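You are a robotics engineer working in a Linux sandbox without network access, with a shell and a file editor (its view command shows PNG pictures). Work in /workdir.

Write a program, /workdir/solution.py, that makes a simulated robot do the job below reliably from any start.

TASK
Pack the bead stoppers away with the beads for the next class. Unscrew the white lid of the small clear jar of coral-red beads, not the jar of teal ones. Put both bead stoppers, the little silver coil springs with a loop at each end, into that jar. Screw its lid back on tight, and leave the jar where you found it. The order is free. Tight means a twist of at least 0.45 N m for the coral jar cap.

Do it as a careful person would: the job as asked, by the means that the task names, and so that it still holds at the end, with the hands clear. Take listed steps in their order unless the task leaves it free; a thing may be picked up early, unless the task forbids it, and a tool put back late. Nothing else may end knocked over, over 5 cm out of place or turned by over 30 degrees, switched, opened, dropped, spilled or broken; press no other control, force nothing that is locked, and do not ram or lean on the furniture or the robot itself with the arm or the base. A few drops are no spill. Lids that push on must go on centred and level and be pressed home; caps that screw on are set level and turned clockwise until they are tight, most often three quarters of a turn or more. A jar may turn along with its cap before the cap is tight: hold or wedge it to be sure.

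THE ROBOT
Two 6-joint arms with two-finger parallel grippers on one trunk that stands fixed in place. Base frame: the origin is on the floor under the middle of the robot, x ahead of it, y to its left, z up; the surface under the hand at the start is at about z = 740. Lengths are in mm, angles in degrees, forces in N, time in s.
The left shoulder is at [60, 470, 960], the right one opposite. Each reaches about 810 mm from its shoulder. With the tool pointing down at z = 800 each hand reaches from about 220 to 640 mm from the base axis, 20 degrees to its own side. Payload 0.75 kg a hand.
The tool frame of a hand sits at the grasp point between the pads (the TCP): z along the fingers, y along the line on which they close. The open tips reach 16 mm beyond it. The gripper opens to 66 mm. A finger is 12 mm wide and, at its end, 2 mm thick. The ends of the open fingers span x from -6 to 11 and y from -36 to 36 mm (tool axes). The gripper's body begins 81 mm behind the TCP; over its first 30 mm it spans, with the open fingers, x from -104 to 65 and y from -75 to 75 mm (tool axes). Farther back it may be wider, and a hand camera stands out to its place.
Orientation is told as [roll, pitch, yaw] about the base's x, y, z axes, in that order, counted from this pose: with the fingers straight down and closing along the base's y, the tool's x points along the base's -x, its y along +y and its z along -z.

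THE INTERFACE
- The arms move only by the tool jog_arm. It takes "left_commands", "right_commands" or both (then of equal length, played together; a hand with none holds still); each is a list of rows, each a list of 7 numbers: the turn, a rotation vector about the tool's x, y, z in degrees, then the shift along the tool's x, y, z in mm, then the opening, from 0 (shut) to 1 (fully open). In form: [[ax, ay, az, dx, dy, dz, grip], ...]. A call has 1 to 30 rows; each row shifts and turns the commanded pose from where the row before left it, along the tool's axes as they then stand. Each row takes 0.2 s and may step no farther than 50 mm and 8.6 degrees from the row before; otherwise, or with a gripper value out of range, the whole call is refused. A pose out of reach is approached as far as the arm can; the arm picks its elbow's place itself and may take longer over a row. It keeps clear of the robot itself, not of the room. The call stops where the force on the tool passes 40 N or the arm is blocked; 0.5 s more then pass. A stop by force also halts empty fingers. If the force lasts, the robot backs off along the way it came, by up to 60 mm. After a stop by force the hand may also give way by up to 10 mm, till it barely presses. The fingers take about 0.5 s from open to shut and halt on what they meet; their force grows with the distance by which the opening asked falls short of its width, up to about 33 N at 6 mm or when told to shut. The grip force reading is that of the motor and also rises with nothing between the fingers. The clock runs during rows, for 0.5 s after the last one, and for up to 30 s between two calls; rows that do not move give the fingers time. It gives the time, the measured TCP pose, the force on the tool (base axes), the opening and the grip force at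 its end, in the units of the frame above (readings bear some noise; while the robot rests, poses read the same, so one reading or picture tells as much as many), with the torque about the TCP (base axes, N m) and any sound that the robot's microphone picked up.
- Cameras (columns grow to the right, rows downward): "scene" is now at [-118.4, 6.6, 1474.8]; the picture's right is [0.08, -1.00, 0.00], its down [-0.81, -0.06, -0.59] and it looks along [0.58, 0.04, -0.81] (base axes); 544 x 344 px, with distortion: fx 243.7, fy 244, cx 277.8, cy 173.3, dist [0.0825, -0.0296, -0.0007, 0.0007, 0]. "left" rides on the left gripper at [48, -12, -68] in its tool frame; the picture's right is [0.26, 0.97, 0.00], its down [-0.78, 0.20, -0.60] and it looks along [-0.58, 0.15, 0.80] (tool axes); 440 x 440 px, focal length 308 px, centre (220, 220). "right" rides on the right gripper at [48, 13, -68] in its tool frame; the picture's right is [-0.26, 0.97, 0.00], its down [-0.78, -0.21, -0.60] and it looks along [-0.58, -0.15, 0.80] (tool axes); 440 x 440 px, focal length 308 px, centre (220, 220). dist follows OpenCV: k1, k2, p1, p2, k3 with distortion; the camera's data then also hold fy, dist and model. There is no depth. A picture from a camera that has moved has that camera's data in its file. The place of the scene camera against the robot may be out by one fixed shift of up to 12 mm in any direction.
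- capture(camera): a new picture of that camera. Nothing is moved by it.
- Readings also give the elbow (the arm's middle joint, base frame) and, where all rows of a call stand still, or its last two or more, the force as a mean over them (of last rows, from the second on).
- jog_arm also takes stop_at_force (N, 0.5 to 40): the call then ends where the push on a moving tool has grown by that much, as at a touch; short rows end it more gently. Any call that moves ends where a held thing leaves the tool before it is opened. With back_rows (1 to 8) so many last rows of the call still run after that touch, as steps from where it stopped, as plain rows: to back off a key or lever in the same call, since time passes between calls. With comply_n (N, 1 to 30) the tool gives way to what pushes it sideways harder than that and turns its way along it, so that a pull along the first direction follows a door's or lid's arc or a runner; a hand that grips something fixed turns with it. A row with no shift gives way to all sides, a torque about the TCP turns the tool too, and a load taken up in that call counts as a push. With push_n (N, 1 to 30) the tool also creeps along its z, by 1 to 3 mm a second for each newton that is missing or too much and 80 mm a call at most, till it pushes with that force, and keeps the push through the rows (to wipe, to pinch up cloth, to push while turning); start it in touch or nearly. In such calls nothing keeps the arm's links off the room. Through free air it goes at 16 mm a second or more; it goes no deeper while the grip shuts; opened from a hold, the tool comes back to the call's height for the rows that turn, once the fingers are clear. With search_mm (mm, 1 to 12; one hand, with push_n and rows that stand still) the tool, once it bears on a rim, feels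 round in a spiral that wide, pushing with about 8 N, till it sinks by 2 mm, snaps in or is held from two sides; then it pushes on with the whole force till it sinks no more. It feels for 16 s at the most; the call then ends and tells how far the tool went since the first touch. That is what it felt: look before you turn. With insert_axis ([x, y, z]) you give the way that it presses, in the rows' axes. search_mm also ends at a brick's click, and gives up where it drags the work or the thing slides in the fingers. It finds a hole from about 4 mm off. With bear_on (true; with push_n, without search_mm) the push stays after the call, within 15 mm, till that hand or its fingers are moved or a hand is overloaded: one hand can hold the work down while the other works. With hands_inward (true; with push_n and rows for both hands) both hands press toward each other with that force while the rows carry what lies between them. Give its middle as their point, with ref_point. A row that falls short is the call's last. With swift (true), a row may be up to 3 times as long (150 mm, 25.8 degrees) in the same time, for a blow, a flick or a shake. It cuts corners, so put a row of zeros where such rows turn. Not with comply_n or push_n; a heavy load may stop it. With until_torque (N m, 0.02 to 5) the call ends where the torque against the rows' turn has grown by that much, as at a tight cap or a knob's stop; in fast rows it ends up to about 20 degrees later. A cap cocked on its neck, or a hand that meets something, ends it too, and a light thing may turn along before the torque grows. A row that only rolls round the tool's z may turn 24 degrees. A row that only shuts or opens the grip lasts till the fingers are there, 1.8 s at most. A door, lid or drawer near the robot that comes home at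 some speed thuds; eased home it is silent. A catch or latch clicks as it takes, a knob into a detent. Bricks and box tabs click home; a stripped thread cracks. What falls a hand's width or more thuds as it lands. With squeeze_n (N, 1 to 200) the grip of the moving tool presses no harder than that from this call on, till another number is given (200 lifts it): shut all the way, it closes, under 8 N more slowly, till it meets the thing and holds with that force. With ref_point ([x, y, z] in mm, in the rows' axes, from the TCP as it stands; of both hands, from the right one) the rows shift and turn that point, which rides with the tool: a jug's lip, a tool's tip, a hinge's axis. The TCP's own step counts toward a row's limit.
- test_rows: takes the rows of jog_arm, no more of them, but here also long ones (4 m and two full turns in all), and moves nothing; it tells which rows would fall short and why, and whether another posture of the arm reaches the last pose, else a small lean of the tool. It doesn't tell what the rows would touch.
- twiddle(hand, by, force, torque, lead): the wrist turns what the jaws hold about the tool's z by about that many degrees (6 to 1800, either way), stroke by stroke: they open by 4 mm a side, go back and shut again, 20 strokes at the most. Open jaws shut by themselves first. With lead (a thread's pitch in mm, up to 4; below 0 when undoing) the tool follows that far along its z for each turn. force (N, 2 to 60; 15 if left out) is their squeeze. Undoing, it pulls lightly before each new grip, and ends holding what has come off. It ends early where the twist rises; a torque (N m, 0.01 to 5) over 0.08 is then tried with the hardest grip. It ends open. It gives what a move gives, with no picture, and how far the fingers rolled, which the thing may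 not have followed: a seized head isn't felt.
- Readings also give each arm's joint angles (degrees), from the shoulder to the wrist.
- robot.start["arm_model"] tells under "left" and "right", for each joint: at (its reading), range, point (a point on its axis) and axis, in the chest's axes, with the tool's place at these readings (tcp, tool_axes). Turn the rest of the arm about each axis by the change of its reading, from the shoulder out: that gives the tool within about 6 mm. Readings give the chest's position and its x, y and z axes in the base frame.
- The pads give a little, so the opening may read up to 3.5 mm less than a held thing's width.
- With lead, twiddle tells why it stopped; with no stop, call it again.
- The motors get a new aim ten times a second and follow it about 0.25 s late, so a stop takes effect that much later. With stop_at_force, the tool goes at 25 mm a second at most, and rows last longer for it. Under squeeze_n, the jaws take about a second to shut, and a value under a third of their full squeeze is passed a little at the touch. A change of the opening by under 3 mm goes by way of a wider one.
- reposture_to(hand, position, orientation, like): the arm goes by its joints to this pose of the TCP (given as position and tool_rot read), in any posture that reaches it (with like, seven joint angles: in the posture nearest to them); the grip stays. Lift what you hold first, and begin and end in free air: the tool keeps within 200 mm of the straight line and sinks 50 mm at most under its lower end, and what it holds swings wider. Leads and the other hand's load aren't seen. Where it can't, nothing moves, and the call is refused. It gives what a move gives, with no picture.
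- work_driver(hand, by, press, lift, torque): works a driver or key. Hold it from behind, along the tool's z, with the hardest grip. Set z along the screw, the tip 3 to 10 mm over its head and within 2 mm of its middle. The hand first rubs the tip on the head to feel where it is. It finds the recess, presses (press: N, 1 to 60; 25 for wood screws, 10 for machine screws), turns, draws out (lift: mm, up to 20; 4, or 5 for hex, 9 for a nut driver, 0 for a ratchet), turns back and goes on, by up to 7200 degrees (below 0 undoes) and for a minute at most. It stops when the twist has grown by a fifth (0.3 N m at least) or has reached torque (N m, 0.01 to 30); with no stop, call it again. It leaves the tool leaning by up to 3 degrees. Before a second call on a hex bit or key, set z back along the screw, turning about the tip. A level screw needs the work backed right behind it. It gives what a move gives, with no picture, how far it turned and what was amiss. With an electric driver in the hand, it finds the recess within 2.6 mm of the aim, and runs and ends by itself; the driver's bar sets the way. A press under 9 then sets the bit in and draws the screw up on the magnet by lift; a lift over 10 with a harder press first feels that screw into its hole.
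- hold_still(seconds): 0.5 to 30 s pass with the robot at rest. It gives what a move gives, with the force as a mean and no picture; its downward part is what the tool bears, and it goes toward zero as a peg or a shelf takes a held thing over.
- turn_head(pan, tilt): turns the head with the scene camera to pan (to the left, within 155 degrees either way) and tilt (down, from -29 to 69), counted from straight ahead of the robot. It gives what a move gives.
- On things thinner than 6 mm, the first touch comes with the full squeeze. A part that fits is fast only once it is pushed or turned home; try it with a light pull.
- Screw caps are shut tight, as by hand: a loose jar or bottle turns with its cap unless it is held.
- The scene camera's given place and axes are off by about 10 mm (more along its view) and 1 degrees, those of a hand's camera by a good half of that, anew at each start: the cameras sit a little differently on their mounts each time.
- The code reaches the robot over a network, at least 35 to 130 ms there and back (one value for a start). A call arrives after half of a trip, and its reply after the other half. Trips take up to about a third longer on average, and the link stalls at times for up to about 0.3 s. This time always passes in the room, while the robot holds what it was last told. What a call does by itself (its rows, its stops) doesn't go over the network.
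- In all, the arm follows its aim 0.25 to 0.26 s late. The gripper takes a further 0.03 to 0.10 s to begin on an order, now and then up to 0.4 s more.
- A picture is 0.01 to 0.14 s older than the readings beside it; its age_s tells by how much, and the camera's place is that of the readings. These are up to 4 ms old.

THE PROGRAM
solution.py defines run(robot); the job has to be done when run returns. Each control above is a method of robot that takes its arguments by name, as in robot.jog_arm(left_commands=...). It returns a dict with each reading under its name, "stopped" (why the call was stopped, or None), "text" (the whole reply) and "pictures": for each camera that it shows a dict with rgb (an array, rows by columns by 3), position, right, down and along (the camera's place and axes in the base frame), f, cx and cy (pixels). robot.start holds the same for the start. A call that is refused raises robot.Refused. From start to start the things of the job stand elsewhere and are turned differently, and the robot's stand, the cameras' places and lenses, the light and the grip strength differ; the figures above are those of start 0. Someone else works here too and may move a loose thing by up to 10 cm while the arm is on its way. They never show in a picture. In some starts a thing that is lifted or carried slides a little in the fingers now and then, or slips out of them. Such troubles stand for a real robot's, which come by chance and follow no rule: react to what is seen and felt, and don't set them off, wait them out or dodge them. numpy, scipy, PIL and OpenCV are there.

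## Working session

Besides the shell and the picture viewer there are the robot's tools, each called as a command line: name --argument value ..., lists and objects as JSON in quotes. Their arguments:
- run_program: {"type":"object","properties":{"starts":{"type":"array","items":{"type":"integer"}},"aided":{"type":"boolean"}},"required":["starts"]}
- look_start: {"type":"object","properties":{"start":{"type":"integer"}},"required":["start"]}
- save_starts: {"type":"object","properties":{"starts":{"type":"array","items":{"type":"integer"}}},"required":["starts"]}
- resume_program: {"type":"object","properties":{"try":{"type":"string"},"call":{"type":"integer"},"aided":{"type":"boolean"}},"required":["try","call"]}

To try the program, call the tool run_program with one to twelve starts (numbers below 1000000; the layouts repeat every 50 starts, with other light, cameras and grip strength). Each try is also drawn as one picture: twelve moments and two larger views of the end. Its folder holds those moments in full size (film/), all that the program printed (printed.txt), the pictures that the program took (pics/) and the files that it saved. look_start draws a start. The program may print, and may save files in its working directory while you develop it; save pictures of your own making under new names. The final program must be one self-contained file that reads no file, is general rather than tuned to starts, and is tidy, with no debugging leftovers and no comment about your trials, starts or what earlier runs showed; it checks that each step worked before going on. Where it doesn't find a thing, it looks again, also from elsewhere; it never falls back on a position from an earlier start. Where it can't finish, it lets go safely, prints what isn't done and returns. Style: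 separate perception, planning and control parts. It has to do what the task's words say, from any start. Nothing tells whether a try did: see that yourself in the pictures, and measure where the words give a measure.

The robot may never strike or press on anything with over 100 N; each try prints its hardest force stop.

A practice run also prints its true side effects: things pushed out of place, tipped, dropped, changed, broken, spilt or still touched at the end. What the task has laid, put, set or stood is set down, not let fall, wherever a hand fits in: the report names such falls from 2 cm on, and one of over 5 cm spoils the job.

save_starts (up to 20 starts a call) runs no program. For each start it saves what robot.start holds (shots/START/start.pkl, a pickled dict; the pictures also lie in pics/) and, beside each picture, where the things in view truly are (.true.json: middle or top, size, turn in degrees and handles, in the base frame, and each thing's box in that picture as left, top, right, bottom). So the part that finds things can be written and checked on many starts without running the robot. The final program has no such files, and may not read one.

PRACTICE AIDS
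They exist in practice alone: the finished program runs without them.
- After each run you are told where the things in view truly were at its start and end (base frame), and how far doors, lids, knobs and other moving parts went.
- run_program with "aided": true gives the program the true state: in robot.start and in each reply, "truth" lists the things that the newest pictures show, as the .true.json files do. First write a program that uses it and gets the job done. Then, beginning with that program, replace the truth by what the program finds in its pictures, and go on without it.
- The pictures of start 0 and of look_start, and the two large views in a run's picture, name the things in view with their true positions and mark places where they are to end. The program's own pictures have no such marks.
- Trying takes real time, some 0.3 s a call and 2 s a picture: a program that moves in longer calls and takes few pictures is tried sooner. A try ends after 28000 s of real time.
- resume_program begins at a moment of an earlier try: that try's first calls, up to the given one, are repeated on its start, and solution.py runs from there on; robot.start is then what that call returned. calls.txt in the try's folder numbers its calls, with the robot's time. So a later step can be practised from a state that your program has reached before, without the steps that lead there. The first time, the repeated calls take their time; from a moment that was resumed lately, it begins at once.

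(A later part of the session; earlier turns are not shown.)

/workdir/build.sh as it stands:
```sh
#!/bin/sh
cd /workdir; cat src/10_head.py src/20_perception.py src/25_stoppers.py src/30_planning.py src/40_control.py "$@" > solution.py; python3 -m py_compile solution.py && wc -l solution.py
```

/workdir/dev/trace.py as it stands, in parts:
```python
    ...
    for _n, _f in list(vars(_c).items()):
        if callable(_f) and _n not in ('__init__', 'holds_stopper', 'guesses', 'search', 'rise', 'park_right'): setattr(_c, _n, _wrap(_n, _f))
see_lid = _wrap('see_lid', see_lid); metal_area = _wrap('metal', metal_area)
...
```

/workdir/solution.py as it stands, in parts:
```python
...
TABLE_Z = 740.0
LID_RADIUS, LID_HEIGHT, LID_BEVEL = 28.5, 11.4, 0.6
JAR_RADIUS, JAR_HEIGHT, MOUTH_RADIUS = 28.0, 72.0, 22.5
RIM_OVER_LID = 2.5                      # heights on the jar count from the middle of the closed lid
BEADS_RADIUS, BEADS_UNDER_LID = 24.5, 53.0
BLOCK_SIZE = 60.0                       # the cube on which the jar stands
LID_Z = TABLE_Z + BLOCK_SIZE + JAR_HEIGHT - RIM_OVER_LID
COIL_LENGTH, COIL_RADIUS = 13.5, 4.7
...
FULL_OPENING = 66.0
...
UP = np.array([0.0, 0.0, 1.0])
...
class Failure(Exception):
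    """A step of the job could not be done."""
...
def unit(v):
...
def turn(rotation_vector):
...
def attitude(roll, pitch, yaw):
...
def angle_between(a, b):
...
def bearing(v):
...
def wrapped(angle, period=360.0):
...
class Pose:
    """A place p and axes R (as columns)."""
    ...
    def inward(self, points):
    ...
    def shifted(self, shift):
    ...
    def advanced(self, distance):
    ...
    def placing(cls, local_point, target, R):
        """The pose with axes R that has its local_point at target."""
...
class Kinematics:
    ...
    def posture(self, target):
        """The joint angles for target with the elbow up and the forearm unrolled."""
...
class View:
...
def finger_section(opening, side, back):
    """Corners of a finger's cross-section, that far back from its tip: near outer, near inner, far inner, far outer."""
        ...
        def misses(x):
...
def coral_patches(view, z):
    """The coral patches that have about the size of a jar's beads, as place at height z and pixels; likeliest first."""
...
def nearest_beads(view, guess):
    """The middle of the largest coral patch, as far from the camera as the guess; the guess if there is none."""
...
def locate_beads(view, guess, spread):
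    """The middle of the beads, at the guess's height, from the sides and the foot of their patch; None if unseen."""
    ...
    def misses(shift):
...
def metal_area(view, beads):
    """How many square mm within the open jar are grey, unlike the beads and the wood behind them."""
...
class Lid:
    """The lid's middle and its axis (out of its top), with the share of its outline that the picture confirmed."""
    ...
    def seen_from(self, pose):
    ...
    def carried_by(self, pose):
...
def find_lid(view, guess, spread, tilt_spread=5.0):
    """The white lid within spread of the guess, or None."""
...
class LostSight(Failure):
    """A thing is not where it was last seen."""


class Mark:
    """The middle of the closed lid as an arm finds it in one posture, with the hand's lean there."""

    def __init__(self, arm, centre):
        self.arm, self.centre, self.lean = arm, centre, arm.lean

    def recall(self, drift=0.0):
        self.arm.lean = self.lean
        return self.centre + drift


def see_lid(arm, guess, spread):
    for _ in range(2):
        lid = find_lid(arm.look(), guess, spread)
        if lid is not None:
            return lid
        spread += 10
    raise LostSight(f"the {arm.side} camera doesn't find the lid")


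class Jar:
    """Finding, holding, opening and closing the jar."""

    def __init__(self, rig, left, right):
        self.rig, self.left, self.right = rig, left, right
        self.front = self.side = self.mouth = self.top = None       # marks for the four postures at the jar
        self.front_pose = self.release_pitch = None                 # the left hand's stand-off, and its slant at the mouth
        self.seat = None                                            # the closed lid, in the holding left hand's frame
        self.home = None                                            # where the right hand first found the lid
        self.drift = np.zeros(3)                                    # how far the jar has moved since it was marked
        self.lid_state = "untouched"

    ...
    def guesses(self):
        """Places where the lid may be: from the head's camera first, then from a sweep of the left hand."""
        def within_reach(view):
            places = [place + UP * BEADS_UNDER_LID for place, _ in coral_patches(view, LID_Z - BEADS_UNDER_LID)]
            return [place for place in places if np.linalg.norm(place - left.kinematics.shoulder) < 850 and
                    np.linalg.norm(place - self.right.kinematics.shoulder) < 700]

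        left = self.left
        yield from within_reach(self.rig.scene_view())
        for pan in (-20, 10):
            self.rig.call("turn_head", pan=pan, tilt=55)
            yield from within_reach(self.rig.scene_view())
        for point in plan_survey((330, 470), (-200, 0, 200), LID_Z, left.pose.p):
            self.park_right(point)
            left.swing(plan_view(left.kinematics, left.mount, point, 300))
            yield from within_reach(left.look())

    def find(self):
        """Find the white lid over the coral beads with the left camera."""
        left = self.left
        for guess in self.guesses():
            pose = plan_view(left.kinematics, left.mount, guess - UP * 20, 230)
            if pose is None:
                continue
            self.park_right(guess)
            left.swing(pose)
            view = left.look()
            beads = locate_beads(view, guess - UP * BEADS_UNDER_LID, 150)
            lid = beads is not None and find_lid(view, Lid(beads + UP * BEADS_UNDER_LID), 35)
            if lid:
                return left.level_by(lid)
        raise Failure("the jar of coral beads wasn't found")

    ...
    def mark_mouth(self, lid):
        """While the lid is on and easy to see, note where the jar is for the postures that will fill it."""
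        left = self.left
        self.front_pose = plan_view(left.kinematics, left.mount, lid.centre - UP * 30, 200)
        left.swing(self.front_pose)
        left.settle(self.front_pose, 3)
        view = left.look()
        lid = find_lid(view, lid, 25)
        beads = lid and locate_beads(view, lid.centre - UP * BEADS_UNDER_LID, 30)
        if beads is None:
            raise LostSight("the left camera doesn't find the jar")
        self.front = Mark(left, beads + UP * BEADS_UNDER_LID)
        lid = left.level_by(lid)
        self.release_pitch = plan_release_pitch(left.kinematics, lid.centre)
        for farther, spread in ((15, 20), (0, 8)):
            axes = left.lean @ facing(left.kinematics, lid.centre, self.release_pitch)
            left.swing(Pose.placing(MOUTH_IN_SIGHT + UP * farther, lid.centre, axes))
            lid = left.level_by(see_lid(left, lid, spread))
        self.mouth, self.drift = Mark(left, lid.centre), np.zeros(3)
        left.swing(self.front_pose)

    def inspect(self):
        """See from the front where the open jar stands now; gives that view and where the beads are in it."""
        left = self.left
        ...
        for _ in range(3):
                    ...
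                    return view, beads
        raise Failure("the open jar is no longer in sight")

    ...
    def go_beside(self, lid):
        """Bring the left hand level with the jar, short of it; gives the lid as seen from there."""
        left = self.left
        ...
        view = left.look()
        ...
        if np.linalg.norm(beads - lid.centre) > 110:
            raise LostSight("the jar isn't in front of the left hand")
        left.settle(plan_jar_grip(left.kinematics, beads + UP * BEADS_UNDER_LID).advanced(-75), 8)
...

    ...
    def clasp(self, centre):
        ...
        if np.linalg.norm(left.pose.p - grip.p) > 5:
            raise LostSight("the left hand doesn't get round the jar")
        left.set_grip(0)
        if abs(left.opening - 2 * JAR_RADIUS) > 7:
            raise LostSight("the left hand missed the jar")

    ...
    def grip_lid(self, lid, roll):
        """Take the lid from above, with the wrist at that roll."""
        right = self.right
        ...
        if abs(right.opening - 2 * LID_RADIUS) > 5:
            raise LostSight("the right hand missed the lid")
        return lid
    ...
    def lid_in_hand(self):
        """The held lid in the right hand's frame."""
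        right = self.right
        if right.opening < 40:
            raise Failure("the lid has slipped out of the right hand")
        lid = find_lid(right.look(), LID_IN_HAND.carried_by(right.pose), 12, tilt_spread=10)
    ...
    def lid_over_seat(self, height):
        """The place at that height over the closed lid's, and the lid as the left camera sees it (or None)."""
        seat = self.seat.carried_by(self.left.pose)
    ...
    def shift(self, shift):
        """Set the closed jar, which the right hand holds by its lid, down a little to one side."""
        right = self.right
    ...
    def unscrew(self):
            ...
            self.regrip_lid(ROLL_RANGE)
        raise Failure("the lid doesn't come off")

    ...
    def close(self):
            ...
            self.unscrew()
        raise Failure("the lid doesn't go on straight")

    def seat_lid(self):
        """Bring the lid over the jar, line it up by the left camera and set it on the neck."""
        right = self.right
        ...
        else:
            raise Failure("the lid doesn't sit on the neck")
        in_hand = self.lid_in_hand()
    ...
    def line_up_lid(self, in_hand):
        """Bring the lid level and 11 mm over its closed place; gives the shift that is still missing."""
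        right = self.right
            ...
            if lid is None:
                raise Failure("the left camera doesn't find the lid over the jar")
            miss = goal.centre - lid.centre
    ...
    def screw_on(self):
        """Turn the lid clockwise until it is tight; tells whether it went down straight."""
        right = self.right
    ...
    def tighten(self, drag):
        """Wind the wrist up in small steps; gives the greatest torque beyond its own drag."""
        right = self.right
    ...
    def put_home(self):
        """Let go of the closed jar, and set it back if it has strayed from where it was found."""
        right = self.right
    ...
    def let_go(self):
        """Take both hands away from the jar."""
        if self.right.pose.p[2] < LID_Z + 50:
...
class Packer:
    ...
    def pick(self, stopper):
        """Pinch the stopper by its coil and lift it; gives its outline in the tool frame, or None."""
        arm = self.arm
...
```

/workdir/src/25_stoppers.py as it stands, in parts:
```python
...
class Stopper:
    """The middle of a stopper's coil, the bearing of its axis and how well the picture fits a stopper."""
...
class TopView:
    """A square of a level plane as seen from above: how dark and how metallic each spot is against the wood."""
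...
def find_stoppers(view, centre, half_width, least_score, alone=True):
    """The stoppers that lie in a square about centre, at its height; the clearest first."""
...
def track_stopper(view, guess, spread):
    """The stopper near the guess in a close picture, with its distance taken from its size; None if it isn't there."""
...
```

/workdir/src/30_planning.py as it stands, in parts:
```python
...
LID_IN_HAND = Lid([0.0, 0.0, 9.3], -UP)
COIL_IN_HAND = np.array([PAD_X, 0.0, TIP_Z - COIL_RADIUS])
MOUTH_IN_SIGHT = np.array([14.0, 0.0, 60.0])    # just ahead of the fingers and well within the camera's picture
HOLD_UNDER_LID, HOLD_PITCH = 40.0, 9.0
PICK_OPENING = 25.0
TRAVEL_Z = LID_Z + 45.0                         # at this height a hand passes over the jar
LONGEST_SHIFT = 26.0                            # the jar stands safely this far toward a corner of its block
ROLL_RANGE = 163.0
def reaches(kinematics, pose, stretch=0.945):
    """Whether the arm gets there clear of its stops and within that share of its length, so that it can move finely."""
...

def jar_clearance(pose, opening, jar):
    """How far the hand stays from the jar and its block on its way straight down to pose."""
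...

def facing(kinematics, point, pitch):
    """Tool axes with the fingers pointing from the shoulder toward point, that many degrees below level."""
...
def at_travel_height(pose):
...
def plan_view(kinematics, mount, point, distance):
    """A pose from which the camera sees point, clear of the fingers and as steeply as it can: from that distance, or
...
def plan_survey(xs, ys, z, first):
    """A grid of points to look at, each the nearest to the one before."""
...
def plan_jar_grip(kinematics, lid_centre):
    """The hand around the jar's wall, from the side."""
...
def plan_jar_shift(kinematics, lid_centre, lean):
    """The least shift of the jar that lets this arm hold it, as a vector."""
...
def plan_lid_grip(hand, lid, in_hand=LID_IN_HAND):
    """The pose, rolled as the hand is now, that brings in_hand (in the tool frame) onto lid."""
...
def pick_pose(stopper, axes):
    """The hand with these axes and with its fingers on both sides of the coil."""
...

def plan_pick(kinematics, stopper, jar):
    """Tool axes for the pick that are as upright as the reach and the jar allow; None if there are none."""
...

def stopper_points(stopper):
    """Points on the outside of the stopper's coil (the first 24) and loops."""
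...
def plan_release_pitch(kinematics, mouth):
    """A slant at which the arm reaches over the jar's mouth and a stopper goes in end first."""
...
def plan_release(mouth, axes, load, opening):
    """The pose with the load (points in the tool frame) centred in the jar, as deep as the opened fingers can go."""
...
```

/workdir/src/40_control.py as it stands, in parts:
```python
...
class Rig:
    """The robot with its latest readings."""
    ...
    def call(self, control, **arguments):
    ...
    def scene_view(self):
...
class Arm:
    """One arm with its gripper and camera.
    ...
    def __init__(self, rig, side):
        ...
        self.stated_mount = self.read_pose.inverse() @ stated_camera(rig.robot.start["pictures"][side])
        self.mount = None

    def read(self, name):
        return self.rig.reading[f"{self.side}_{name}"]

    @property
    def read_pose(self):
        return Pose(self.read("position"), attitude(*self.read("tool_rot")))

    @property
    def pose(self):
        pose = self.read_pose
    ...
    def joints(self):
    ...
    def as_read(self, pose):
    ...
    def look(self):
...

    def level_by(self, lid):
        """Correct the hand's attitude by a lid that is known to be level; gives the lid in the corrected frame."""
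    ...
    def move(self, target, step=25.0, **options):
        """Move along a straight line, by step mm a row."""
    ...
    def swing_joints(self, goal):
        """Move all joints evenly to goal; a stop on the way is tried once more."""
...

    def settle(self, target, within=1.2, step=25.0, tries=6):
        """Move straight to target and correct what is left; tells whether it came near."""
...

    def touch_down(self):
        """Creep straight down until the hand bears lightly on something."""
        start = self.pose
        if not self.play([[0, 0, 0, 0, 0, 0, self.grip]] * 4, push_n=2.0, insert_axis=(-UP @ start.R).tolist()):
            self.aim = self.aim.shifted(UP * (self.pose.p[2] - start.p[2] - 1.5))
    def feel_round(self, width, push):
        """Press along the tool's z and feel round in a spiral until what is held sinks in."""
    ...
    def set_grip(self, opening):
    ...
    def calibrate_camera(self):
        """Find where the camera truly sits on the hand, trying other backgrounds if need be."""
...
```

```bash
cd /workdir && rm -rf src_v2 && cp -r src src_v2 && python3 - <<'E'
p='src/25_stoppers.py'; s=open(p).read()
s+='''

def find_bare_spot(view, centre, half_width):
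    """The point of a square about centre that has the most bare table around it and is near the centre."""
    top = TopView(view, centre, half_width + 40, 2.0)
    clutter = cv2.blur(np.where(top.on_wood, top.clutter, 0.4).astype(np.float32), (41, 41))
    cost = clutter + 1e-4 * np.linalg.norm(top.points - centre, axis=2)
    cost[np.abs(top.points - centre).max(2) > half_width] = np.inf
    return top.points[np.unravel_index(cost.argmin(), cost.shape)]
'''
open(p,'w').write(s)

p='src/30_planning.py'; s=open(p).read()
s=s.replace('''MOUTH_IN_SIGHT = np.array([14.0, 0.0, 60.0])    # just ahead of the fingers and well within the camera's picture
''','''FAR_IN_SIGHT, NEAR_IN_SIGHT = (-15.0, 0.0, 95.0), (8.0, 0.0, 60.0)      # ahead of the fingers and within the picture
''')
old=s[s.index('def jar_clearance'):s.index('def facing')]
new='''def hand_points(opening):
    """Points all over the fingers, the gripper's body and its camera, in the tool frame."""
    def box(*spans):
        return list(itertools.product(*(np.linspace(low, high, int((high - low) / 15) + 2) for low, high in spans)))

    fingers = [finger_section(opening, side, back) for side in (-1, 1) for back in range(0, 100, 5)]
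    return np.vstack([*fingers, box((-104, 65), (-75, 75), (-180, -81)), box((25, 75), (-40, 40), (-81, -55))])


def clearance(pose, hand, jar):
    """How far those points of the hand stay from the jar and its block on their way straight down to pose, and the
    ones behind the fingers from the table."""
    points = pose.outward(hand) - jar
    distance, height = np.linalg.norm(points[:, :2], axis=1), points[:, 2]
    from_jar = np.hypot(np.clip(distance - JAR_RADIUS, 0, None), np.clip(height - LID_HEIGHT, 0, None))
    from_block = np.abs(points[:, :2]).max(1) - BLOCK_SIZE / 2
    from_table = height[hand[:, 2] < -50] + jar[2] - TABLE_Z
    return min(np.where(height < 10 - JAR_HEIGHT, from_block, from_jar).min(), from_table.min())


'''
s=s.replace(old,new)
old=s[s.index('def plan_pick'):s.index('def stopper_points')]
new='''def stand_off(pose, distance):
    """That far short of pose: a little above it and then back along the fingers, so that the camera keeps it in view."""
    return pose.shifted(UP * HOVER).advanced(HOVER - distance)


def plan_pick(kinematics, stopper, jar):
    """Tool axes for the pick that are as upright as the reach and the jar allow; None if there are none."""
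    usual, hand = facing(kinematics, stopper.centre, 90)[:, 0], hand_points(PICK_OPENING)
    choices = []
    for along, across, roll in itertools.product(range(-40, 41, 5), range(-30, 31, 5), (0, 180)):
        axes = attitude(across, 0, stopper.heading) @ turn([0, along, 0]) @ turn(UP * roll)
        choices.append((abs(along) + 2.5 * abs(across) - 12 * usual @ axes[:, 0], axes))
    choices.sort(key=lambda choice: choice[0])
    for stretch, least_clearance in ((0.945, 20), (0.97, 5)):
        for _, axes in choices:
            pose = pick_pose(stopper, axes)
            if clearance(pose, hand, jar) > least_clearance and reaches(kinematics, pose, stretch):
                return axes
    return None


'''
s=s.replace(old,new)
s=s.replace('PICK_OPENING = 25.0\n','PICK_OPENING, HOVER = 25.0, 14.0\n')
open(p,'w').write(s)

p='src/40_control.py'; s=open(p).read()
s=s.replace('''        self.mount = None

''','''        self.mount, self.rest_joints = None, self.joints

''',1)
s=s.replace('''    def level_by(self, lid):''','''    def look_at(self, point, distance):
        """A view of point from about that distance; None if the arm can't get there."""
        pose = plan_view(self.kinematics, self.mount, point, distance)
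        if pose is None:
            return None
        self.swing(pose)
        return self.look()

    def level_by(self, lid):''')
s=s.replace('''    def settle(self, target, within=1.2''','''    def stand_aside(self, place):
        """Swing about the shoulder to this arm's own side of that place, out of the other hand's way."""
        shoulder, waist_axis = self.kinematics.shoulder, self.kinematics.axes[0]
        outward, offset = np.sign(shoulder[1]), (place - shoulder)[:2]
        swing = bearing(offset) + outward * np.degrees(250 / np.linalg.norm(offset)) - bearing(self.pose.p - shoulder)
        if outward * swing > 1:
            self.swing_joints(self.joints + [swing * waist_axis[2], 0, 0, 0, 0, 0])

    def rise(self):
        """Go straight up to travel height, slowly at first."""
        if self.pose.p[2] < TABLE_Z + 50:
            self.move(self.pose.shifted(UP * 25), step=8)
        if self.pose.p[2] < TRAVEL_Z - 15:
            self.move(at_travel_height(self.pose))

    def settle(self, target, within=1.2''')
s=s.replace('''[[0, 0, 0, 0, 0, 0, self.grip]] * 4, push_n=2.0''','''[[0, 0, 0, 0, 0, 0, self.grip]] * rows, push_n=2.0''').replace('def touch_down(self):','def touch_down(self, rows=5):')
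s=s.replace('''    @property
    def twist(self):''','''    @property
    def holding(self):
        return self.grip == 0 and self.opening > 4.5

    @property
    def twist(self):''')
open(p,'w').write(s)
E
cat > src/50_task.py <<'E'


# ---------------------------------------------------------------------------------------------------------------------
# The job
# ---------------------------------------------------------------------------------------------------------------------

STOPPER_COUNT = 2
THREAD_PITCH, THREAD_TURN = 3.5, 255.0
SEATED_HEIGHT = 3.5                     # of a lid that rests on the neck, over its place when closed
TIGHT_TORQUE, TORQUE_MARGIN = 0.45, 0.15


class LostSight(Failure):
    """A thing is not where it was last seen."""


class Mark:
    """The middle of the closed lid as an arm finds it in one posture, with the hand's lean there."""

    def __init__(self, arm, centre):
        self.arm, self.centre, self.lean = arm, centre, arm.lean

    def recall(self, drift=0.0):
        self.arm.lean = self.lean
        return self.centre + drift


def see_lid(arm, guess, spread):
    """The lid near the guess; if it doesn't show, the hand backs off a little and looks again."""
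    lid = find_lid(arm.look(), guess, spread)
    if lid is None:
        lid = find_lid(arm.look(), guess, spread + 15, tilt_spread=8)
    if lid is None and not arm.holding:
        arm.move(arm.pose.advanced(-15), step=8)
        lid = find_lid(arm.look(), guess, spread + 15)
    if lid is None:
        raise LostSight(f"the {arm.side} camera doesn't find the lid")
    return lid


def attempt(step, undo, times=3):
    """Run step; where it loses sight of something, undo it and start it afresh."""
    for times_left in reversed(range(times)):
        try:
            return step()
        except LostSight:
            undo()
            if not times_left:
                raise


class Jar:
    """Finding, holding, opening and closing the jar."""

    def __init__(self, rig, left, right):
        self.rig, self.left, self.right = rig, left, right
        self.front = self.side = self.mouth = self.top = None       # marks for the four postures at the jar
        self.front_pose = self.release_pitch = None                 # the left hand's stand-off, and its slant at the mouth
        self.seat = None                                            # the closed lid, in the holding left hand's frame
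        self.home = None                                            # where the right hand first found the lid
        self.drift = np.zeros(3)                                    # how far the jar has moved since it was marked
        self.lid_state = "untouched"

    @property
    def centre(self):
        return self.top.centre + self.drift

    # --- Finding it --------------------------------------------------------------------------------------------------

    def guesses(self):
        """Places where the lid may be: where it was, then from the head's camera, then from a sweep of the left hand."""
        def within_reach(view):
            places = [place + UP * BEADS_UNDER_LID for place, _ in coral_patches(view, LID_Z - BEADS_UNDER_LID)]
            return [place for place in places if np.linalg.norm(place - left.kinematics.shoulder) < 850 and
                    np.linalg.norm(place - right.kinematics.shoulder) < 700]

        left, right = self.left, self.right
        if self.home is not None:
            yield self.home
        yield from within_reach(self.rig.scene_view())
        for pan in (-20, 10):
            self.rig.call("turn_head", pan=pan, tilt=55)
            yield from within_reach(self.rig.scene_view())
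        for point in plan_survey((330, 470), (-200, 0, 200), LID_Z, left.pose.p):
            right.stand_aside(point)
            view = left.look_at(point, 300)
            yield from within_reach(view) if view else []

    def find(self):
        """Find the white lid over the coral beads with the left camera."""
        for guess in self.guesses():
            self.right.stand_aside(guess)
            view = self.left.look_at(guess - UP * 20, 230)
            beads = view and locate_beads(view, guess - UP * BEADS_UNDER_LID, 150)
            lid = beads is not None and find_lid(view, Lid(beads + UP * BEADS_UNDER_LID), 35)
            if lid:
                return self.left.level_by(lid)
        raise Failure("the jar of coral beads wasn't found")

    def mark_mouth(self, centre):
        """While the lid is on and easy to see, note where the jar is for the postures that will fill it."""
        left = self.left
        self.front_pose = plan_view(left.kinematics, left.mount, centre - UP * 30, 200)
        if self.front_pose is None:
            raise Failure("the jar is out of the left hand's reach")
        left.swing(self.front_pose)
        left.settle(self.front_pose, 3)
        view = left.look()
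        beads = locate_beads(view, centre - UP * BEADS_UNDER_LID, 50)
        if beads is None:
            raise LostSight("the left camera doesn't find the jar")
        lid = Lid(beads + UP * BEADS_UNDER_LID)
        self.front, self.drift = Mark(left, lid.centre), np.zeros(3)
        self.release_pitch = plan_release_pitch(left.kinematics, lid.centre)
        for place, spread in [(FAR_IN_SIGHT, 30)] + [(NEAR_IN_SIGHT, 12)] * 3:
            left.swing(Pose.placing(place, lid.centre, left.lean @ facing(left.kinematics, lid.centre, self.release_pitch)))
            expected, lid = lid, left.level_by(see_lid(left, lid, spread))
            if place == NEAR_IN_SIGHT and np.linalg.norm(lid.centre - expected.centre) < 5:
                self.mouth = Mark(left, lid.centre)
                left.swing(self.front_pose)
                return
        raise LostSight("the views of the lid disagree")

    def inspect(self):
        """See from the front where the open jar stands now; gives that view and where the beads are in it."""
        left = self.left
        expected = self.front.recall(self.drift) - UP * BEADS_UNDER_LID
        for _ in range(3):
            pose = self.front_pose.shifted(self.drift)
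            left.swing(pose)
            left.settle(pose, 2.5)
            view = left.look()
            beads = locate_beads(view, expected, 130)
            if beads is not None:
                surprise = np.linalg.norm(beads - expected)
                self.drift, expected = self.drift + beads - expected, beads
                if surprise < 8:
                    return view, beads
        raise Failure("the open jar is no longer in sight")

    # --- The left hand on the jar ------------------------------------------------------------------------------------

    def go_beside(self, centre):
        """Bring the left hand level with the jar, short of it; gives the lid as seen from there."""
        left = self.left
        grip = plan_jar_grip(left.kinematics, centre)
        left.swing(grip.advanced(-115).shifted(UP * 25))
        left.settle(grip.advanced(-80), 4)
        guess = nearest_beads(left.look(), centre - UP * BEADS_UNDER_LID) + UP * BEADS_UNDER_LID
        if np.linalg.norm(guess - centre) > 100:
            raise LostSight("the jar isn't in front of the left hand")
        left.settle(plan_jar_grip(left.kinematics, guess).advanced(-75), 8)
        return left.level_by(see_lid(left, Lid(guess), 25))

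    def hold_closed(self, centre):
        left = self.left
        lid = self.go_beside(centre)
        for back, within in ((24, 2.0), (0, 1.5)):
            left.settle(plan_jar_grip(left.kinematics, lid.centre).advanced(-back), within, step=12)
            lid = left.level_by(see_lid(left, lid, 7))
        self.clasp(lid.centre)
        self.seat = see_lid(left, lid, 5).seen_from(left.pose)
        self.side = Mark(left, left.pose.outward(self.seat.centre))

    def hold_open(self):
        left = self.left
        self.inspect()
        centre = self.side.recall(self.drift)
        grip = plan_jar_grip(left.kinematics, centre)
        left.swing(grip.advanced(-115).shifted(UP * 25))
        for back, within in ((65, 4.0), (24, 1.5)):
            left.settle(grip.advanced(-back), within)
        self.clasp(centre)
        self.seat = Lid(left.pose.inward(centre) * [1, 0, 1] + self.seat.centre * [0, 1, 0], self.seat.axis)

    def clasp(self, centre):
        left = self.left
        grip = plan_jar_grip(left.kinematics, centre)
        left.settle(grip, 1.3, step=8)
        if np.linalg.norm(left.pose.p - grip.p) > 5:
            raise LostSight("the left hand doesn't get round the jar")
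        left.set_grip(0)
        if abs(left.opening - 2 * JAR_RADIUS) > 7:
            raise LostSight("the left hand missed the jar")

    def unclasp(self):
        """If the left hand is beside the jar, open it and draw it back."""
        left = self.left
        held = left.pose
        if held.p[2] < LID_Z and held.R[2, 2] > -0.4:
            left.set_grip(FULL_OPENING)
            left.move(held.advanced(-65), step=12)
            left.move(held.advanced(-115).shifted(UP * 50))

    # --- The right hand on the lid -----------------------------------------------------------------------------------

    def grip_lid(self, lid, roll):
        """Take the lid from above, with the wrist at that roll."""
        right = self.right
        if np.linalg.norm(right.pose.p - lid.centre) > 60:
            right.swing(Pose(lid.centre + UP * 70, facing(right.kinematics, lid.centre, 90)))
            lid = right.level_by(see_lid(right, lid, 35))
        right.roll(roll - right.joints[5], pace=20)
        for back, within, spread in ((24, 2.0, 10), (0, 1.2, 6)):
            right.settle(plan_lid_grip(right.pose, lid).advanced(-back), within, step=10)
            lid = see_lid(right, lid, spread)
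        right.settle(plan_lid_grip(right.pose, lid), 1.2)
        right.set_grip(0)
        if abs(right.opening - 2 * LID_RADIUS) > 5:
            raise LostSight("the right hand missed the lid")
        return lid

    def let_go_of_lid(self, height):
        self.right.set_grip(FULL_OPENING)
        self.right.move(self.right.pose.advanced(-height), step=8)

    def regrip_lid(self, roll):
        lid = self.lid_in_hand().carried_by(self.right.pose)
        self.let_go_of_lid(20)
        attempt(lambda: self.grip_lid(lid, roll), undo=lambda: self.let_go_of_lid(20))

    def lid_in_hand(self):
        """The held lid in the right hand's frame."""
        right = self.right
        if not right.holding:
            raise Failure("the lid has slipped out of the right hand")
        lid = find_lid(right.look(), LID_IN_HAND.carried_by(right.pose), 12, tilt_spread=10)
        return lid.seen_from(right.pose) if lid else LID_IN_HAND

    def lid_over_seat(self, height):
        """The place at that height over the closed lid's, and the lid as the left camera sees it (or None)."""
        seat = self.seat.carried_by(self.left.pose)
        goal = Lid(seat.centre + seat.axis * height, seat.axis)
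        for spread, tilt_spread in ((12, 3), (22, 7)):
            lid = find_lid(self.left.look(), goal, spread, tilt_spread, least_support=0.68)
            if lid:
                break
        return goal, lid

    def lid_lies_at(self, height, within):
        goal, lid = self.lid_over_seat(height)
        return lid is not None and abs(lid.centre[2] - goal.centre[2]) < within and angle_between(lid.axis, goal.axis) < 4

    def shift(self, shift):
        """Set the closed jar, which the right hand holds by its lid, down a little to one side."""
        right = self.right
        start = right.pose
        right.settle(start.shifted(UP * 5), 2, step=3)
        right.settle(start.shifted(UP * 5 + shift), 1.5, step=5)
        right.move(start.shifted(shift - UP * 2), step=2, pressing=True)

    # --- Opening -----------------------------------------------------------------------------------------------------

    def open(self):
        attempt(self.take_hold, undo=self.let_go)
        self.unscrew()
        self.right.move(self.right.pose.shifted(UP * 20), step=10)
        self.right.stand_aside(self.centre)
        self.unclasp()

    def take_hold(self):
        """Get the jar into the left hand and its lid into the right one; shift it first if it is too far for that."""
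        left, right = self.left, self.right
        lid = self.find()
        from_above, from_side = Mark(left, lid.centre), Mark(left, self.go_beside(lid.centre).centre)
        shift = plan_jar_shift(left.kinematics, from_side.centre, left.lean)
        left.move(left.pose.advanced(-40).shifted(UP * 25))
        if shift.any():
            found = self.grip_lid(lid, 0).centre
            self.home = found if self.home is None else self.home
            self.shift(shift)
            self.let_go_of_lid(60)
            right.stand_aside(lid.centre)
        self.mark_mouth(from_above.recall(shift))
        self.hold_closed(from_side.recall(shift))
        self.top = Mark(right, self.grip_lid(Lid(from_above.centre + shift), ROLL_RANGE).centre)
        self.home = self.top.centre if self.home is None else self.home

    def unscrew(self):
        right = self.right
        self.lid_state = "loose"
        for _ in range(3):
            right.roll(-ROLL_RANGE - right.joints[5], THREAD_PITCH)
            turned = right.pose
            right.move(turned.advanced(-11), step=3)
            goal, lid = self.lid_over_seat(13)
            if lid and lid.centre[2] > goal.centre[2] - 6:
                self.lid_state = "off"
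                return
            right.move(turned, step=3, pressing=True)
            self.regrip_lid(ROLL_RANGE)
        raise Failure("the lid doesn't come off")

    # --- Closing -----------------------------------------------------------------------------------------------------

    def close(self):
        attempt(self.hold_open, undo=self.unclasp)
        for _ in range(3):
            self.seat_lid()
            if self.screw_on():
                self.put_home()
                return
            self.unscrew()
        raise Failure("the lid doesn't go on straight")

    def seat_lid(self):
        """Bring the lid over the jar, line it up by the left camera and set it on the neck."""
        right = self.right
        centre = self.top.recall(self.drift)
        if np.linalg.norm(right.pose.p - centre) > 60:
            over = Pose(centre + UP * 35, facing(right.kinematics, centre, 90))
            right.swing_joints(np.r_[right.kinematics.posture(right.as_read(over))[:5], -ROLL_RANGE])
        in_hand = self.lid_in_hand()
        right.settle(plan_lid_grip(right.pose, Lid(centre + UP * 15), in_hand), 2, step=8)
        for _ in range(4):
            if self.lower_lid(self.line_up_lid(in_hand)):
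                break
            right.move(right.pose.shifted(UP * 8), step=3)
        else:
            raise Failure("the lid doesn't sit on the neck")
        self.lid_state = "loose"
        in_hand = self.lid_in_hand()
        if np.linalg.norm(in_hand.centre[:2]) > 2.5 or angle_between(in_hand.axis, LID_IN_HAND.axis) > 4:
            right.roll(20, THREAD_PITCH)
            self.regrip_lid(-ROLL_RANGE)

    def line_up_lid(self, in_hand):
        """Bring the lid level and 11 mm over its closed place; gives the shift that is still missing."""
        right = self.right
        for tries_left in reversed(range(5)):
            goal, lid = self.lid_over_seat(11)
            if lid is None:
                raise Failure("the left camera doesn't find the lid over the jar")
            miss = goal.centre - lid.centre
            if not tries_left or np.linalg.norm(miss[:2]) < 0.9 and angle_between(lid.axis, goal.axis) < 1.5:
                return miss
            target = Lid(right.pose.outward(in_hand.centre) + miss, goal.axis)
            right.settle(plan_lid_grip(right.pose, target, Lid(in_hand.centre, right.pose.R.T @ lid.axis)), 0.9, step=5)

    def lower_lid(self, miss):
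        """Lower the lined-up lid, feeling round if it lands on the rim; tells whether it sits on the neck."""
        right = self.right
        right.move(right.pose.shifted(miss - UP * 11), step=2, pressing=True)
        if self.lid_lies_at(SEATED_HEIGHT, 2.0):
            return True
        right.feel_round(3.0, push=7.0)
        return self.lid_lies_at(SEATED_HEIGHT, 2.0)

    def screw_on(self):
        """Turn the lid clockwise until it is tight; tells whether it went down straight and held the twist."""
        right = self.right
        turned, drag = 0.0, 0.2
        while turned < 2.5 * THREAD_TURN:
            if right.joints[5] > ROLL_RANGE - 25:
                self.regrip_lid(-ROLL_RANGE)
            start = right.joints[5]
            room, free = ROLL_RANGE - 15 - start, THREAD_TURN - 50 - turned
            if free > 10:
                stopped = right.roll(min(room, free), THREAD_PITCH, until_torque=0.35)
                drag = drag if stopped else np.clip(right.twist, 0.08, 0.3)
            else:
                stopped = right.roll(room, THREAD_PITCH, pace=3, until_torque=0.25)
            torque = self.tighten(drag) if stopped else 0.0
            if torque > 0.25:
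                closed = self.lid_lies_at(0, 2.0)
                if closed:
                    self.lid_state = "tight" if torque > TIGHT_TORQUE else "shut"
                return closed
            turned += max(right.joints[5] - start, 10)
        return False

    def tighten(self, drag):
        """Wind the wrist up in small steps; gives the greatest torque beyond its own drag."""
        right = self.right
        start, peak = right.joints[5], 0.0
        for _ in range(25):
            right.roll(0.7)
            peak = max(peak, right.twist - drag)
            if peak > TIGHT_TORQUE + TORQUE_MARGIN or right.joints[5] > start + 9:
                break
        return peak

    def put_home(self):
        """Let go of the closed jar, and set it back if it has strayed from where it was found."""
        right = self.right
        self.let_go_of_lid(25)
        self.unclasp()
        for _ in range(3):
            lid = see_lid(right, Lid(LID_IN_HAND.carried_by(right.pose.advanced(25)).centre), 12)
            self.drift = lid.centre - self.top.centre
            if np.linalg.norm((self.home - lid.centre)[:2]) < 5:
                break
            self.shift((self.home - self.grip_lid(lid, 0).centre) * [1, 1, 0])
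            self.let_go_of_lid(25)
        self.let_go()

    def let_go(self):
        """Take both hands away from the jar."""
        if self.right.pose.p[2] < LID_Z + 50:
            self.let_go_of_lid(60)
        self.unclasp()


class Picker:
    """One hand's work on the table: finding stoppers, picking them up and laying things down."""

    FAINT, CLEAR = 0.055, 0.075         # scores of a stopper from afar

    def __init__(self, arm, other_arm, jar, survey_xs, survey_ys):
        self.arm, self.other_arm, self.jar = arm, other_arm, jar
        self.survey_xs, self.survey_ys = np.array(survey_xs), np.array(survey_ys)
        self.hints, self.examined, self.misses = [], [], []

    def look_at(self, point):
        self.other_arm.stand_aside(point)
        return self.arm.look_at(point, 270)

    def note(self, view, centre, half_width):
        """Keep what may be stoppers on the table as hints; gives the clear ones that are still worth a try."""
        def count_near(stopper, places):
            return sum(np.linalg.norm(stopper.centre - place) < 30 for place in places)

        found = find_stoppers(view, np.r_[centre[:2], TABLE_Z + COIL_RADIUS], half_width, self.FAINT)
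        found = [stopper for stopper in found if count_near(stopper, self.misses) < 3]
        for stopper in found:
            if not count_near(stopper, self.hints + (self.examined if stopper.score < self.CLEAR else [])):
                self.hints.append(stopper.centre)
        return [stopper for stopper in found if stopper.score > self.CLEAR]

    def fetch(self):
        """Look at the hinted places, then all round the jar, and pick up the first stopper that can be had; gives its
        outline in the tool frame, or None."""
        jar = self.jar.centre
        survey = plan_survey(jar[0] + self.survey_xs, jar[1] + self.survey_ys, TABLE_Z, self.arm.pose.p)
        self.examined = []
        for _ in range(25):
            if not self.hints and not survey:
                break
            point = (self.hints or survey).pop(0)
            self.examined.append(point)
            view = self.look_at(point)
            for stopper in self.note(view, point, 160)[:1] if view else []:
                self.hints = [hint for hint in self.hints if np.linalg.norm(hint - stopper.centre) > 30]
                load = self.pick(stopper)
                if load is not None:
                    return load
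                self.misses.append(stopper.centre)
                self.hints.insert(0, stopper.centre)
        return None

    def pick(self, stopper):
        """Pinch the stopper by its coil and lift it; gives its outline in the tool frame, or None."""
        arm = self.arm
        axes = plan_pick(arm.kinematics, stopper, self.jar.centre)
        if axes is None:
            return None
        self.other_arm.stand_aside(stopper.centre)
        arm.swing(at_travel_height(stand_off(pick_pose(stopper, axes), 60)))
        pose = self.home_in(stopper, axes)
        load = None if pose is None else self.pinch(*pose)
        arm.rise()
        if load is None or not arm.holding:
            arm.set_grip(FULL_OPENING)
            return None
        return load

    def home_in(self, stopper, axes):
        """Come down to the stopper, picture by picture; gives it and the pose for the pinch, or None if it is gone."""
        arm = self.arm
        for distance, within, spread in ((60, 4.0, 35), (26, 2.0, 10), (HOVER, 1.5, 6)):
            arm.settle(stand_off(pick_pose(stopper, axes), distance), within, step=max(12, distance / 3), tries=4)
            heading, stopper = stopper.heading, track_stopper(arm.look(), stopper, spread)
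            if stopper is None or abs(wrapped(stopper.heading - heading, 180)) > 35:
                return None
            axes = turn(UP * wrapped(stopper.heading - heading, 180)) @ axes
            if arm.opening > PICK_OPENING + 5:
                arm.set_grip(PICK_OPENING)
        return stopper, pick_pose(stopper, axes)

    def pinch(self, stopper, pose):
        """Set the fingertips on the table and close them; gives the stopper's outline in the tool frame, or None."""
        arm = self.arm
        arm.settle(stand_off(pose, HOVER), 1.4, step=8, tries=4)
        arm.move(pose, step=4, pressing=True)
        arm.touch_down()
        arm.set_grip(0)
        if not arm.holding or arm.opening > 18:
            arm.set_grip(PICK_OPENING)
            return None
        load = Pose(np.r_[arm.pose.p[:2], pose.p[2]], arm.pose.R).inward(stopper_points(stopper))
        return load - [0, load[:24, 1].mean(), 0]

    def lay_down(self, toward):
        """Lay what the hand holds on bare table beside the jar, on the side toward that point; gives the place."""
        arm, jar = self.arm, self.jar.centre
        place = np.r_[jar[:2] + 170 * unit((toward - jar)[:2]), TABLE_Z + COIL_RADIUS]
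        arm.rise()
        view = self.look_at(place)
        spot = view and Stopper(find_bare_spot(view, place, 40), bearing(place - arm.kinematics.shoulder), 1.0)
        axes = spot and plan_pick(arm.kinematics, spot, jar)
        if axes is None:
            raise Failure(f"the {arm.side} hand finds no place for what it holds")
        pose = pick_pose(spot, axes)
        arm.swing(at_travel_height(pose))
        arm.settle(pose.shifted(UP * 28), 4)
        arm.move(pose.shifted(UP * 16), step=4, pressing=True)
        arm.touch_down(rows=9)
        arm.set_grip(arm.opening + 16)
        arm.rise()
        arm.set_grip(FULL_OPENING)
        return spot.centre


class Job:
    """The whole job: the left hand packs, and the right one passes over what the left one can't pick up."""

    def __init__(self, robot):
        rig = Rig(robot)
        self.left, self.right = Arm(rig, "left"), Arm(rig, "right")
        self.jar = Jar(rig, self.left, self.right)
        self.packer = Picker(self.left, self.right, self.jar, (-70, 80), (360, 200, 40, -120))
        self.helper = Picker(self.right, self.left, self.jar, (-60, 100), (100, -60, -220))
        self.packed = 0

    def do(self):
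        self.left.calibrate_camera()
        self.right.calibrate_camera()
        self.packer.note(self.left.look(), np.array([400.0, 100.0]), 220)
        for rounds_left in reversed(range(3)):
            self.jar.open()
            more_in_reach = self.pack()
            self.jar.close()
            if self.packed == STOPPER_COUNT or not rounds_left or not (more_in_reach or self.pass_over()):
                return

    def pack(self):
        """Put stoppers into the open jar; tells whether it had to stop with some still within the left hand's reach."""
        metal = metal_area(*self.jar.inspect())
        for _ in range(4 * STOPPER_COUNT):
            load = self.packer.fetch()
            if load is None:
                return False
            if not self.put_in(load):
                self.packer.hints.insert(0, self.packer.lay_down(self.left.kinematics.shoulder))
                return True
            before, metal = metal, metal_area(*self.jar.inspect())
            self.packed += metal > before + 25
            if self.packed == STOPPER_COUNT:
                return False
        return True

    def put_in(self, load):
        """Lower the stopper into the jar's mouth and let it go; tells whether it has left the fingers."""
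        arm, jar = self.left, self.jar
        jar.inspect()
        opening = max(arm.opening + 7, 20.0)
        mouth = jar.mouth.recall(jar.drift) + UP * RIM_OVER_LID
        pose = plan_release(mouth, arm.lean @ facing(arm.kinematics, mouth, jar.release_pitch), load, opening)
        if arm.holding and reaches(arm.kinematics, arm.as_read(pose), stretch=0.985):
            arm.swing(pose.shifted(UP * 32))
            if arm.settle(pose.shifted(UP * 18), 2.0, step=8, tries=4):
                arm.settle(pose, 2.5, step=5, tries=4)
            if np.linalg.norm((arm.pose.p - pose.p) * [1, 1, 0.4]) < 6:
                arm.set_grip(opening)
            arm.move(Pose([*arm.pose.p[:2], pose.p[2] + 35], arm.pose.R), step=8)
        if arm.holding:
            return False
        arm.set_grip(FULL_OPENING)
        return True

    def pass_over(self):
        """With the jar closed, lay a stopper where the left hand can have it; tells whether there was one."""
        self.left.swing_joints(self.left.rest_joints)
        self.helper.hints, self.helper.misses = self.packer.misses[-1:], []
        for _ in range(3):
            if self.helper.fetch() is None:
                return False
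            place = self.helper.lay_down(self.left.kinematics.shoulder)
            view = self.helper.look_at(place)
            if view and any(np.linalg.norm(found.centre - place) < 60 for found in self.helper.note(view, place, 160)):
                self.packer.hints, self.packer.misses = [place], []
                return True
        return False

    def wind_down(self):
        """Put down whatever is held and take the hands clear."""
        self.jar.unclasp()
        if self.left.holding:
            self.packer.lay_down(self.left.kinematics.shoulder)
        self.left.rise()
        if self.right.holding and (self.jar.lid_state == "off" or self.right.opening < LID_RADIUS):
            self.left.swing_joints(self.left.rest_joints)
            self.helper.lay_down(self.right.kinematics.shoulder)
        self.jar.let_go()

    def undone(self):
        """What is left of the job, in words."""
        things = [] if self.jar.lid_state == "tight" else [f"the lid is {self.jar.lid_state}"]
        if self.packed < STOPPER_COUNT:
            things.append(f"{STOPPER_COUNT - self.packed} of {STOPPER_COUNT} stoppers were not seen to go into the jar")
        return things


def run(robot):
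    job = Job(robot)
    for step in (job.do, job.wind_down):
        try:
            step()
        except (Failure, robot.Refused) as trouble:
            print(f"Stopped: {trouble}.")
    undone = job.undone()
    print(f"Not done: {'; '.join(undone)}." if undone else "Both stoppers are in the jar and its lid is tight.")
E
sed -i "s/for _c in (Jar, Packer) + .*/for _c in (Jar, Picker, Job):/; s/'rise', 'park_right')/'look_at', 'undone', 'unclasp', 'let_go', 'let_go_of_lid', 'home_in')/" dev/trace.py
./build.sh src/50_task.py dev/dbg.py dev/trace.py; python3 -m pyflakes solution.py 2>/dev/null | head; awk 'length>120{print FILENAME": "FNR": "length}' src/*.py
```

```text
1664 solution.py
src/10_head.py: 163: 122
src/20_perception.py: 234: 122
src/20_perception.py: 238: 123
src/20_perception.py: 262: 127
src/25_stoppers.py: 35: 123
src/30_planning.py: 103: 121
src/50_task.py: 58: 123
src/50_task.py: 71: 121
src/50_task.py: 116: 124
src/50_task.py: 242: 122
```

```bash
cd /workdir && python3 - <<'E'
p='src/50_task.py'; s=open(p).read()
old=s[s.index('            if torque > 0.25:\n'):s.index('    def tighten(self, drag):')]
new='''            if torque > 0.25:
                if not self.lid_lies_at(0, 2.0):
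                    return False
                if torque > TIGHT_TORQUE:
                    self.lid_state = "tight"
                    return True
                self.lid_state, turned = "shut, but not tight", turned + THREAD_TURN / 2
            turned += max(right.joints[5] - start, 10)
        return self.lid_state != "loose"

'''
s=s.replace(old,new)
s=s.replace('"""Turn the lid clockwise until it is tight; tells whether it went down straight and held the twist."""','"""Turn the lid clockwise until it is tight; tells whether it went down straight."""')
s=s.replace('''        self.hints, self.examined, self.misses = [], [], []
''','''        self.hints, self.examined, self.given_up = [], [], []
''')
s=s.replace('''        def count_near(stopper, places):
            return sum(np.linalg.norm(stopper.centre - place) < 30 for place in places)

''','')
s=s.replace("if count_near(stopper, self.misses) < 3]","if not count_near(stopper.centre, self.given_up)]")
s=s.replace("if not count_near(stopper, self.hints +","if not count_near(stopper.centre, self.hints +")
s=s.replace('''        self.examined = []
        for _ in range(25):''','''        self.examined, misses = [], []
        for _ in range(25):''')
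s=s.replace('''                self.hints = [hint for hint in self.hints if np.linalg.norm(hint - stopper.centre) > 30]
''','''                self.hints = [hint for hint in self.hints if not count_near(hint, [stopper.centre])]
''')
s=s.replace('''                self.misses.append(stopper.centre)
                self.hints.insert(0, stopper.centre)
''','''                misses.append(stopper.centre)
                (self.hints if count_near(stopper.centre, misses) < 3 else self.given_up).insert(0, stopper.centre)
''')
s=s.replace("self.helper.hints, self.helper.misses = self.packer.misses[-1:], []","self.helper.hints, self.helper.given_up = self.packer.given_up, []")
s=s.replace("self.packer.hints, self.packer.misses = [place], []","self.packer.hints, self.packer.given_up = [place], []")
s=s.replace('''def attempt(step''','''def count_near(point, places):
    return sum(np.linalg.norm(point - place) < 30 for place in places)


def attempt(step''')
open(p,'w').write(s)
E
./build.sh src/50_task.py dev/dbg.py dev/trace.py
```

```text
1667 solution.py
```

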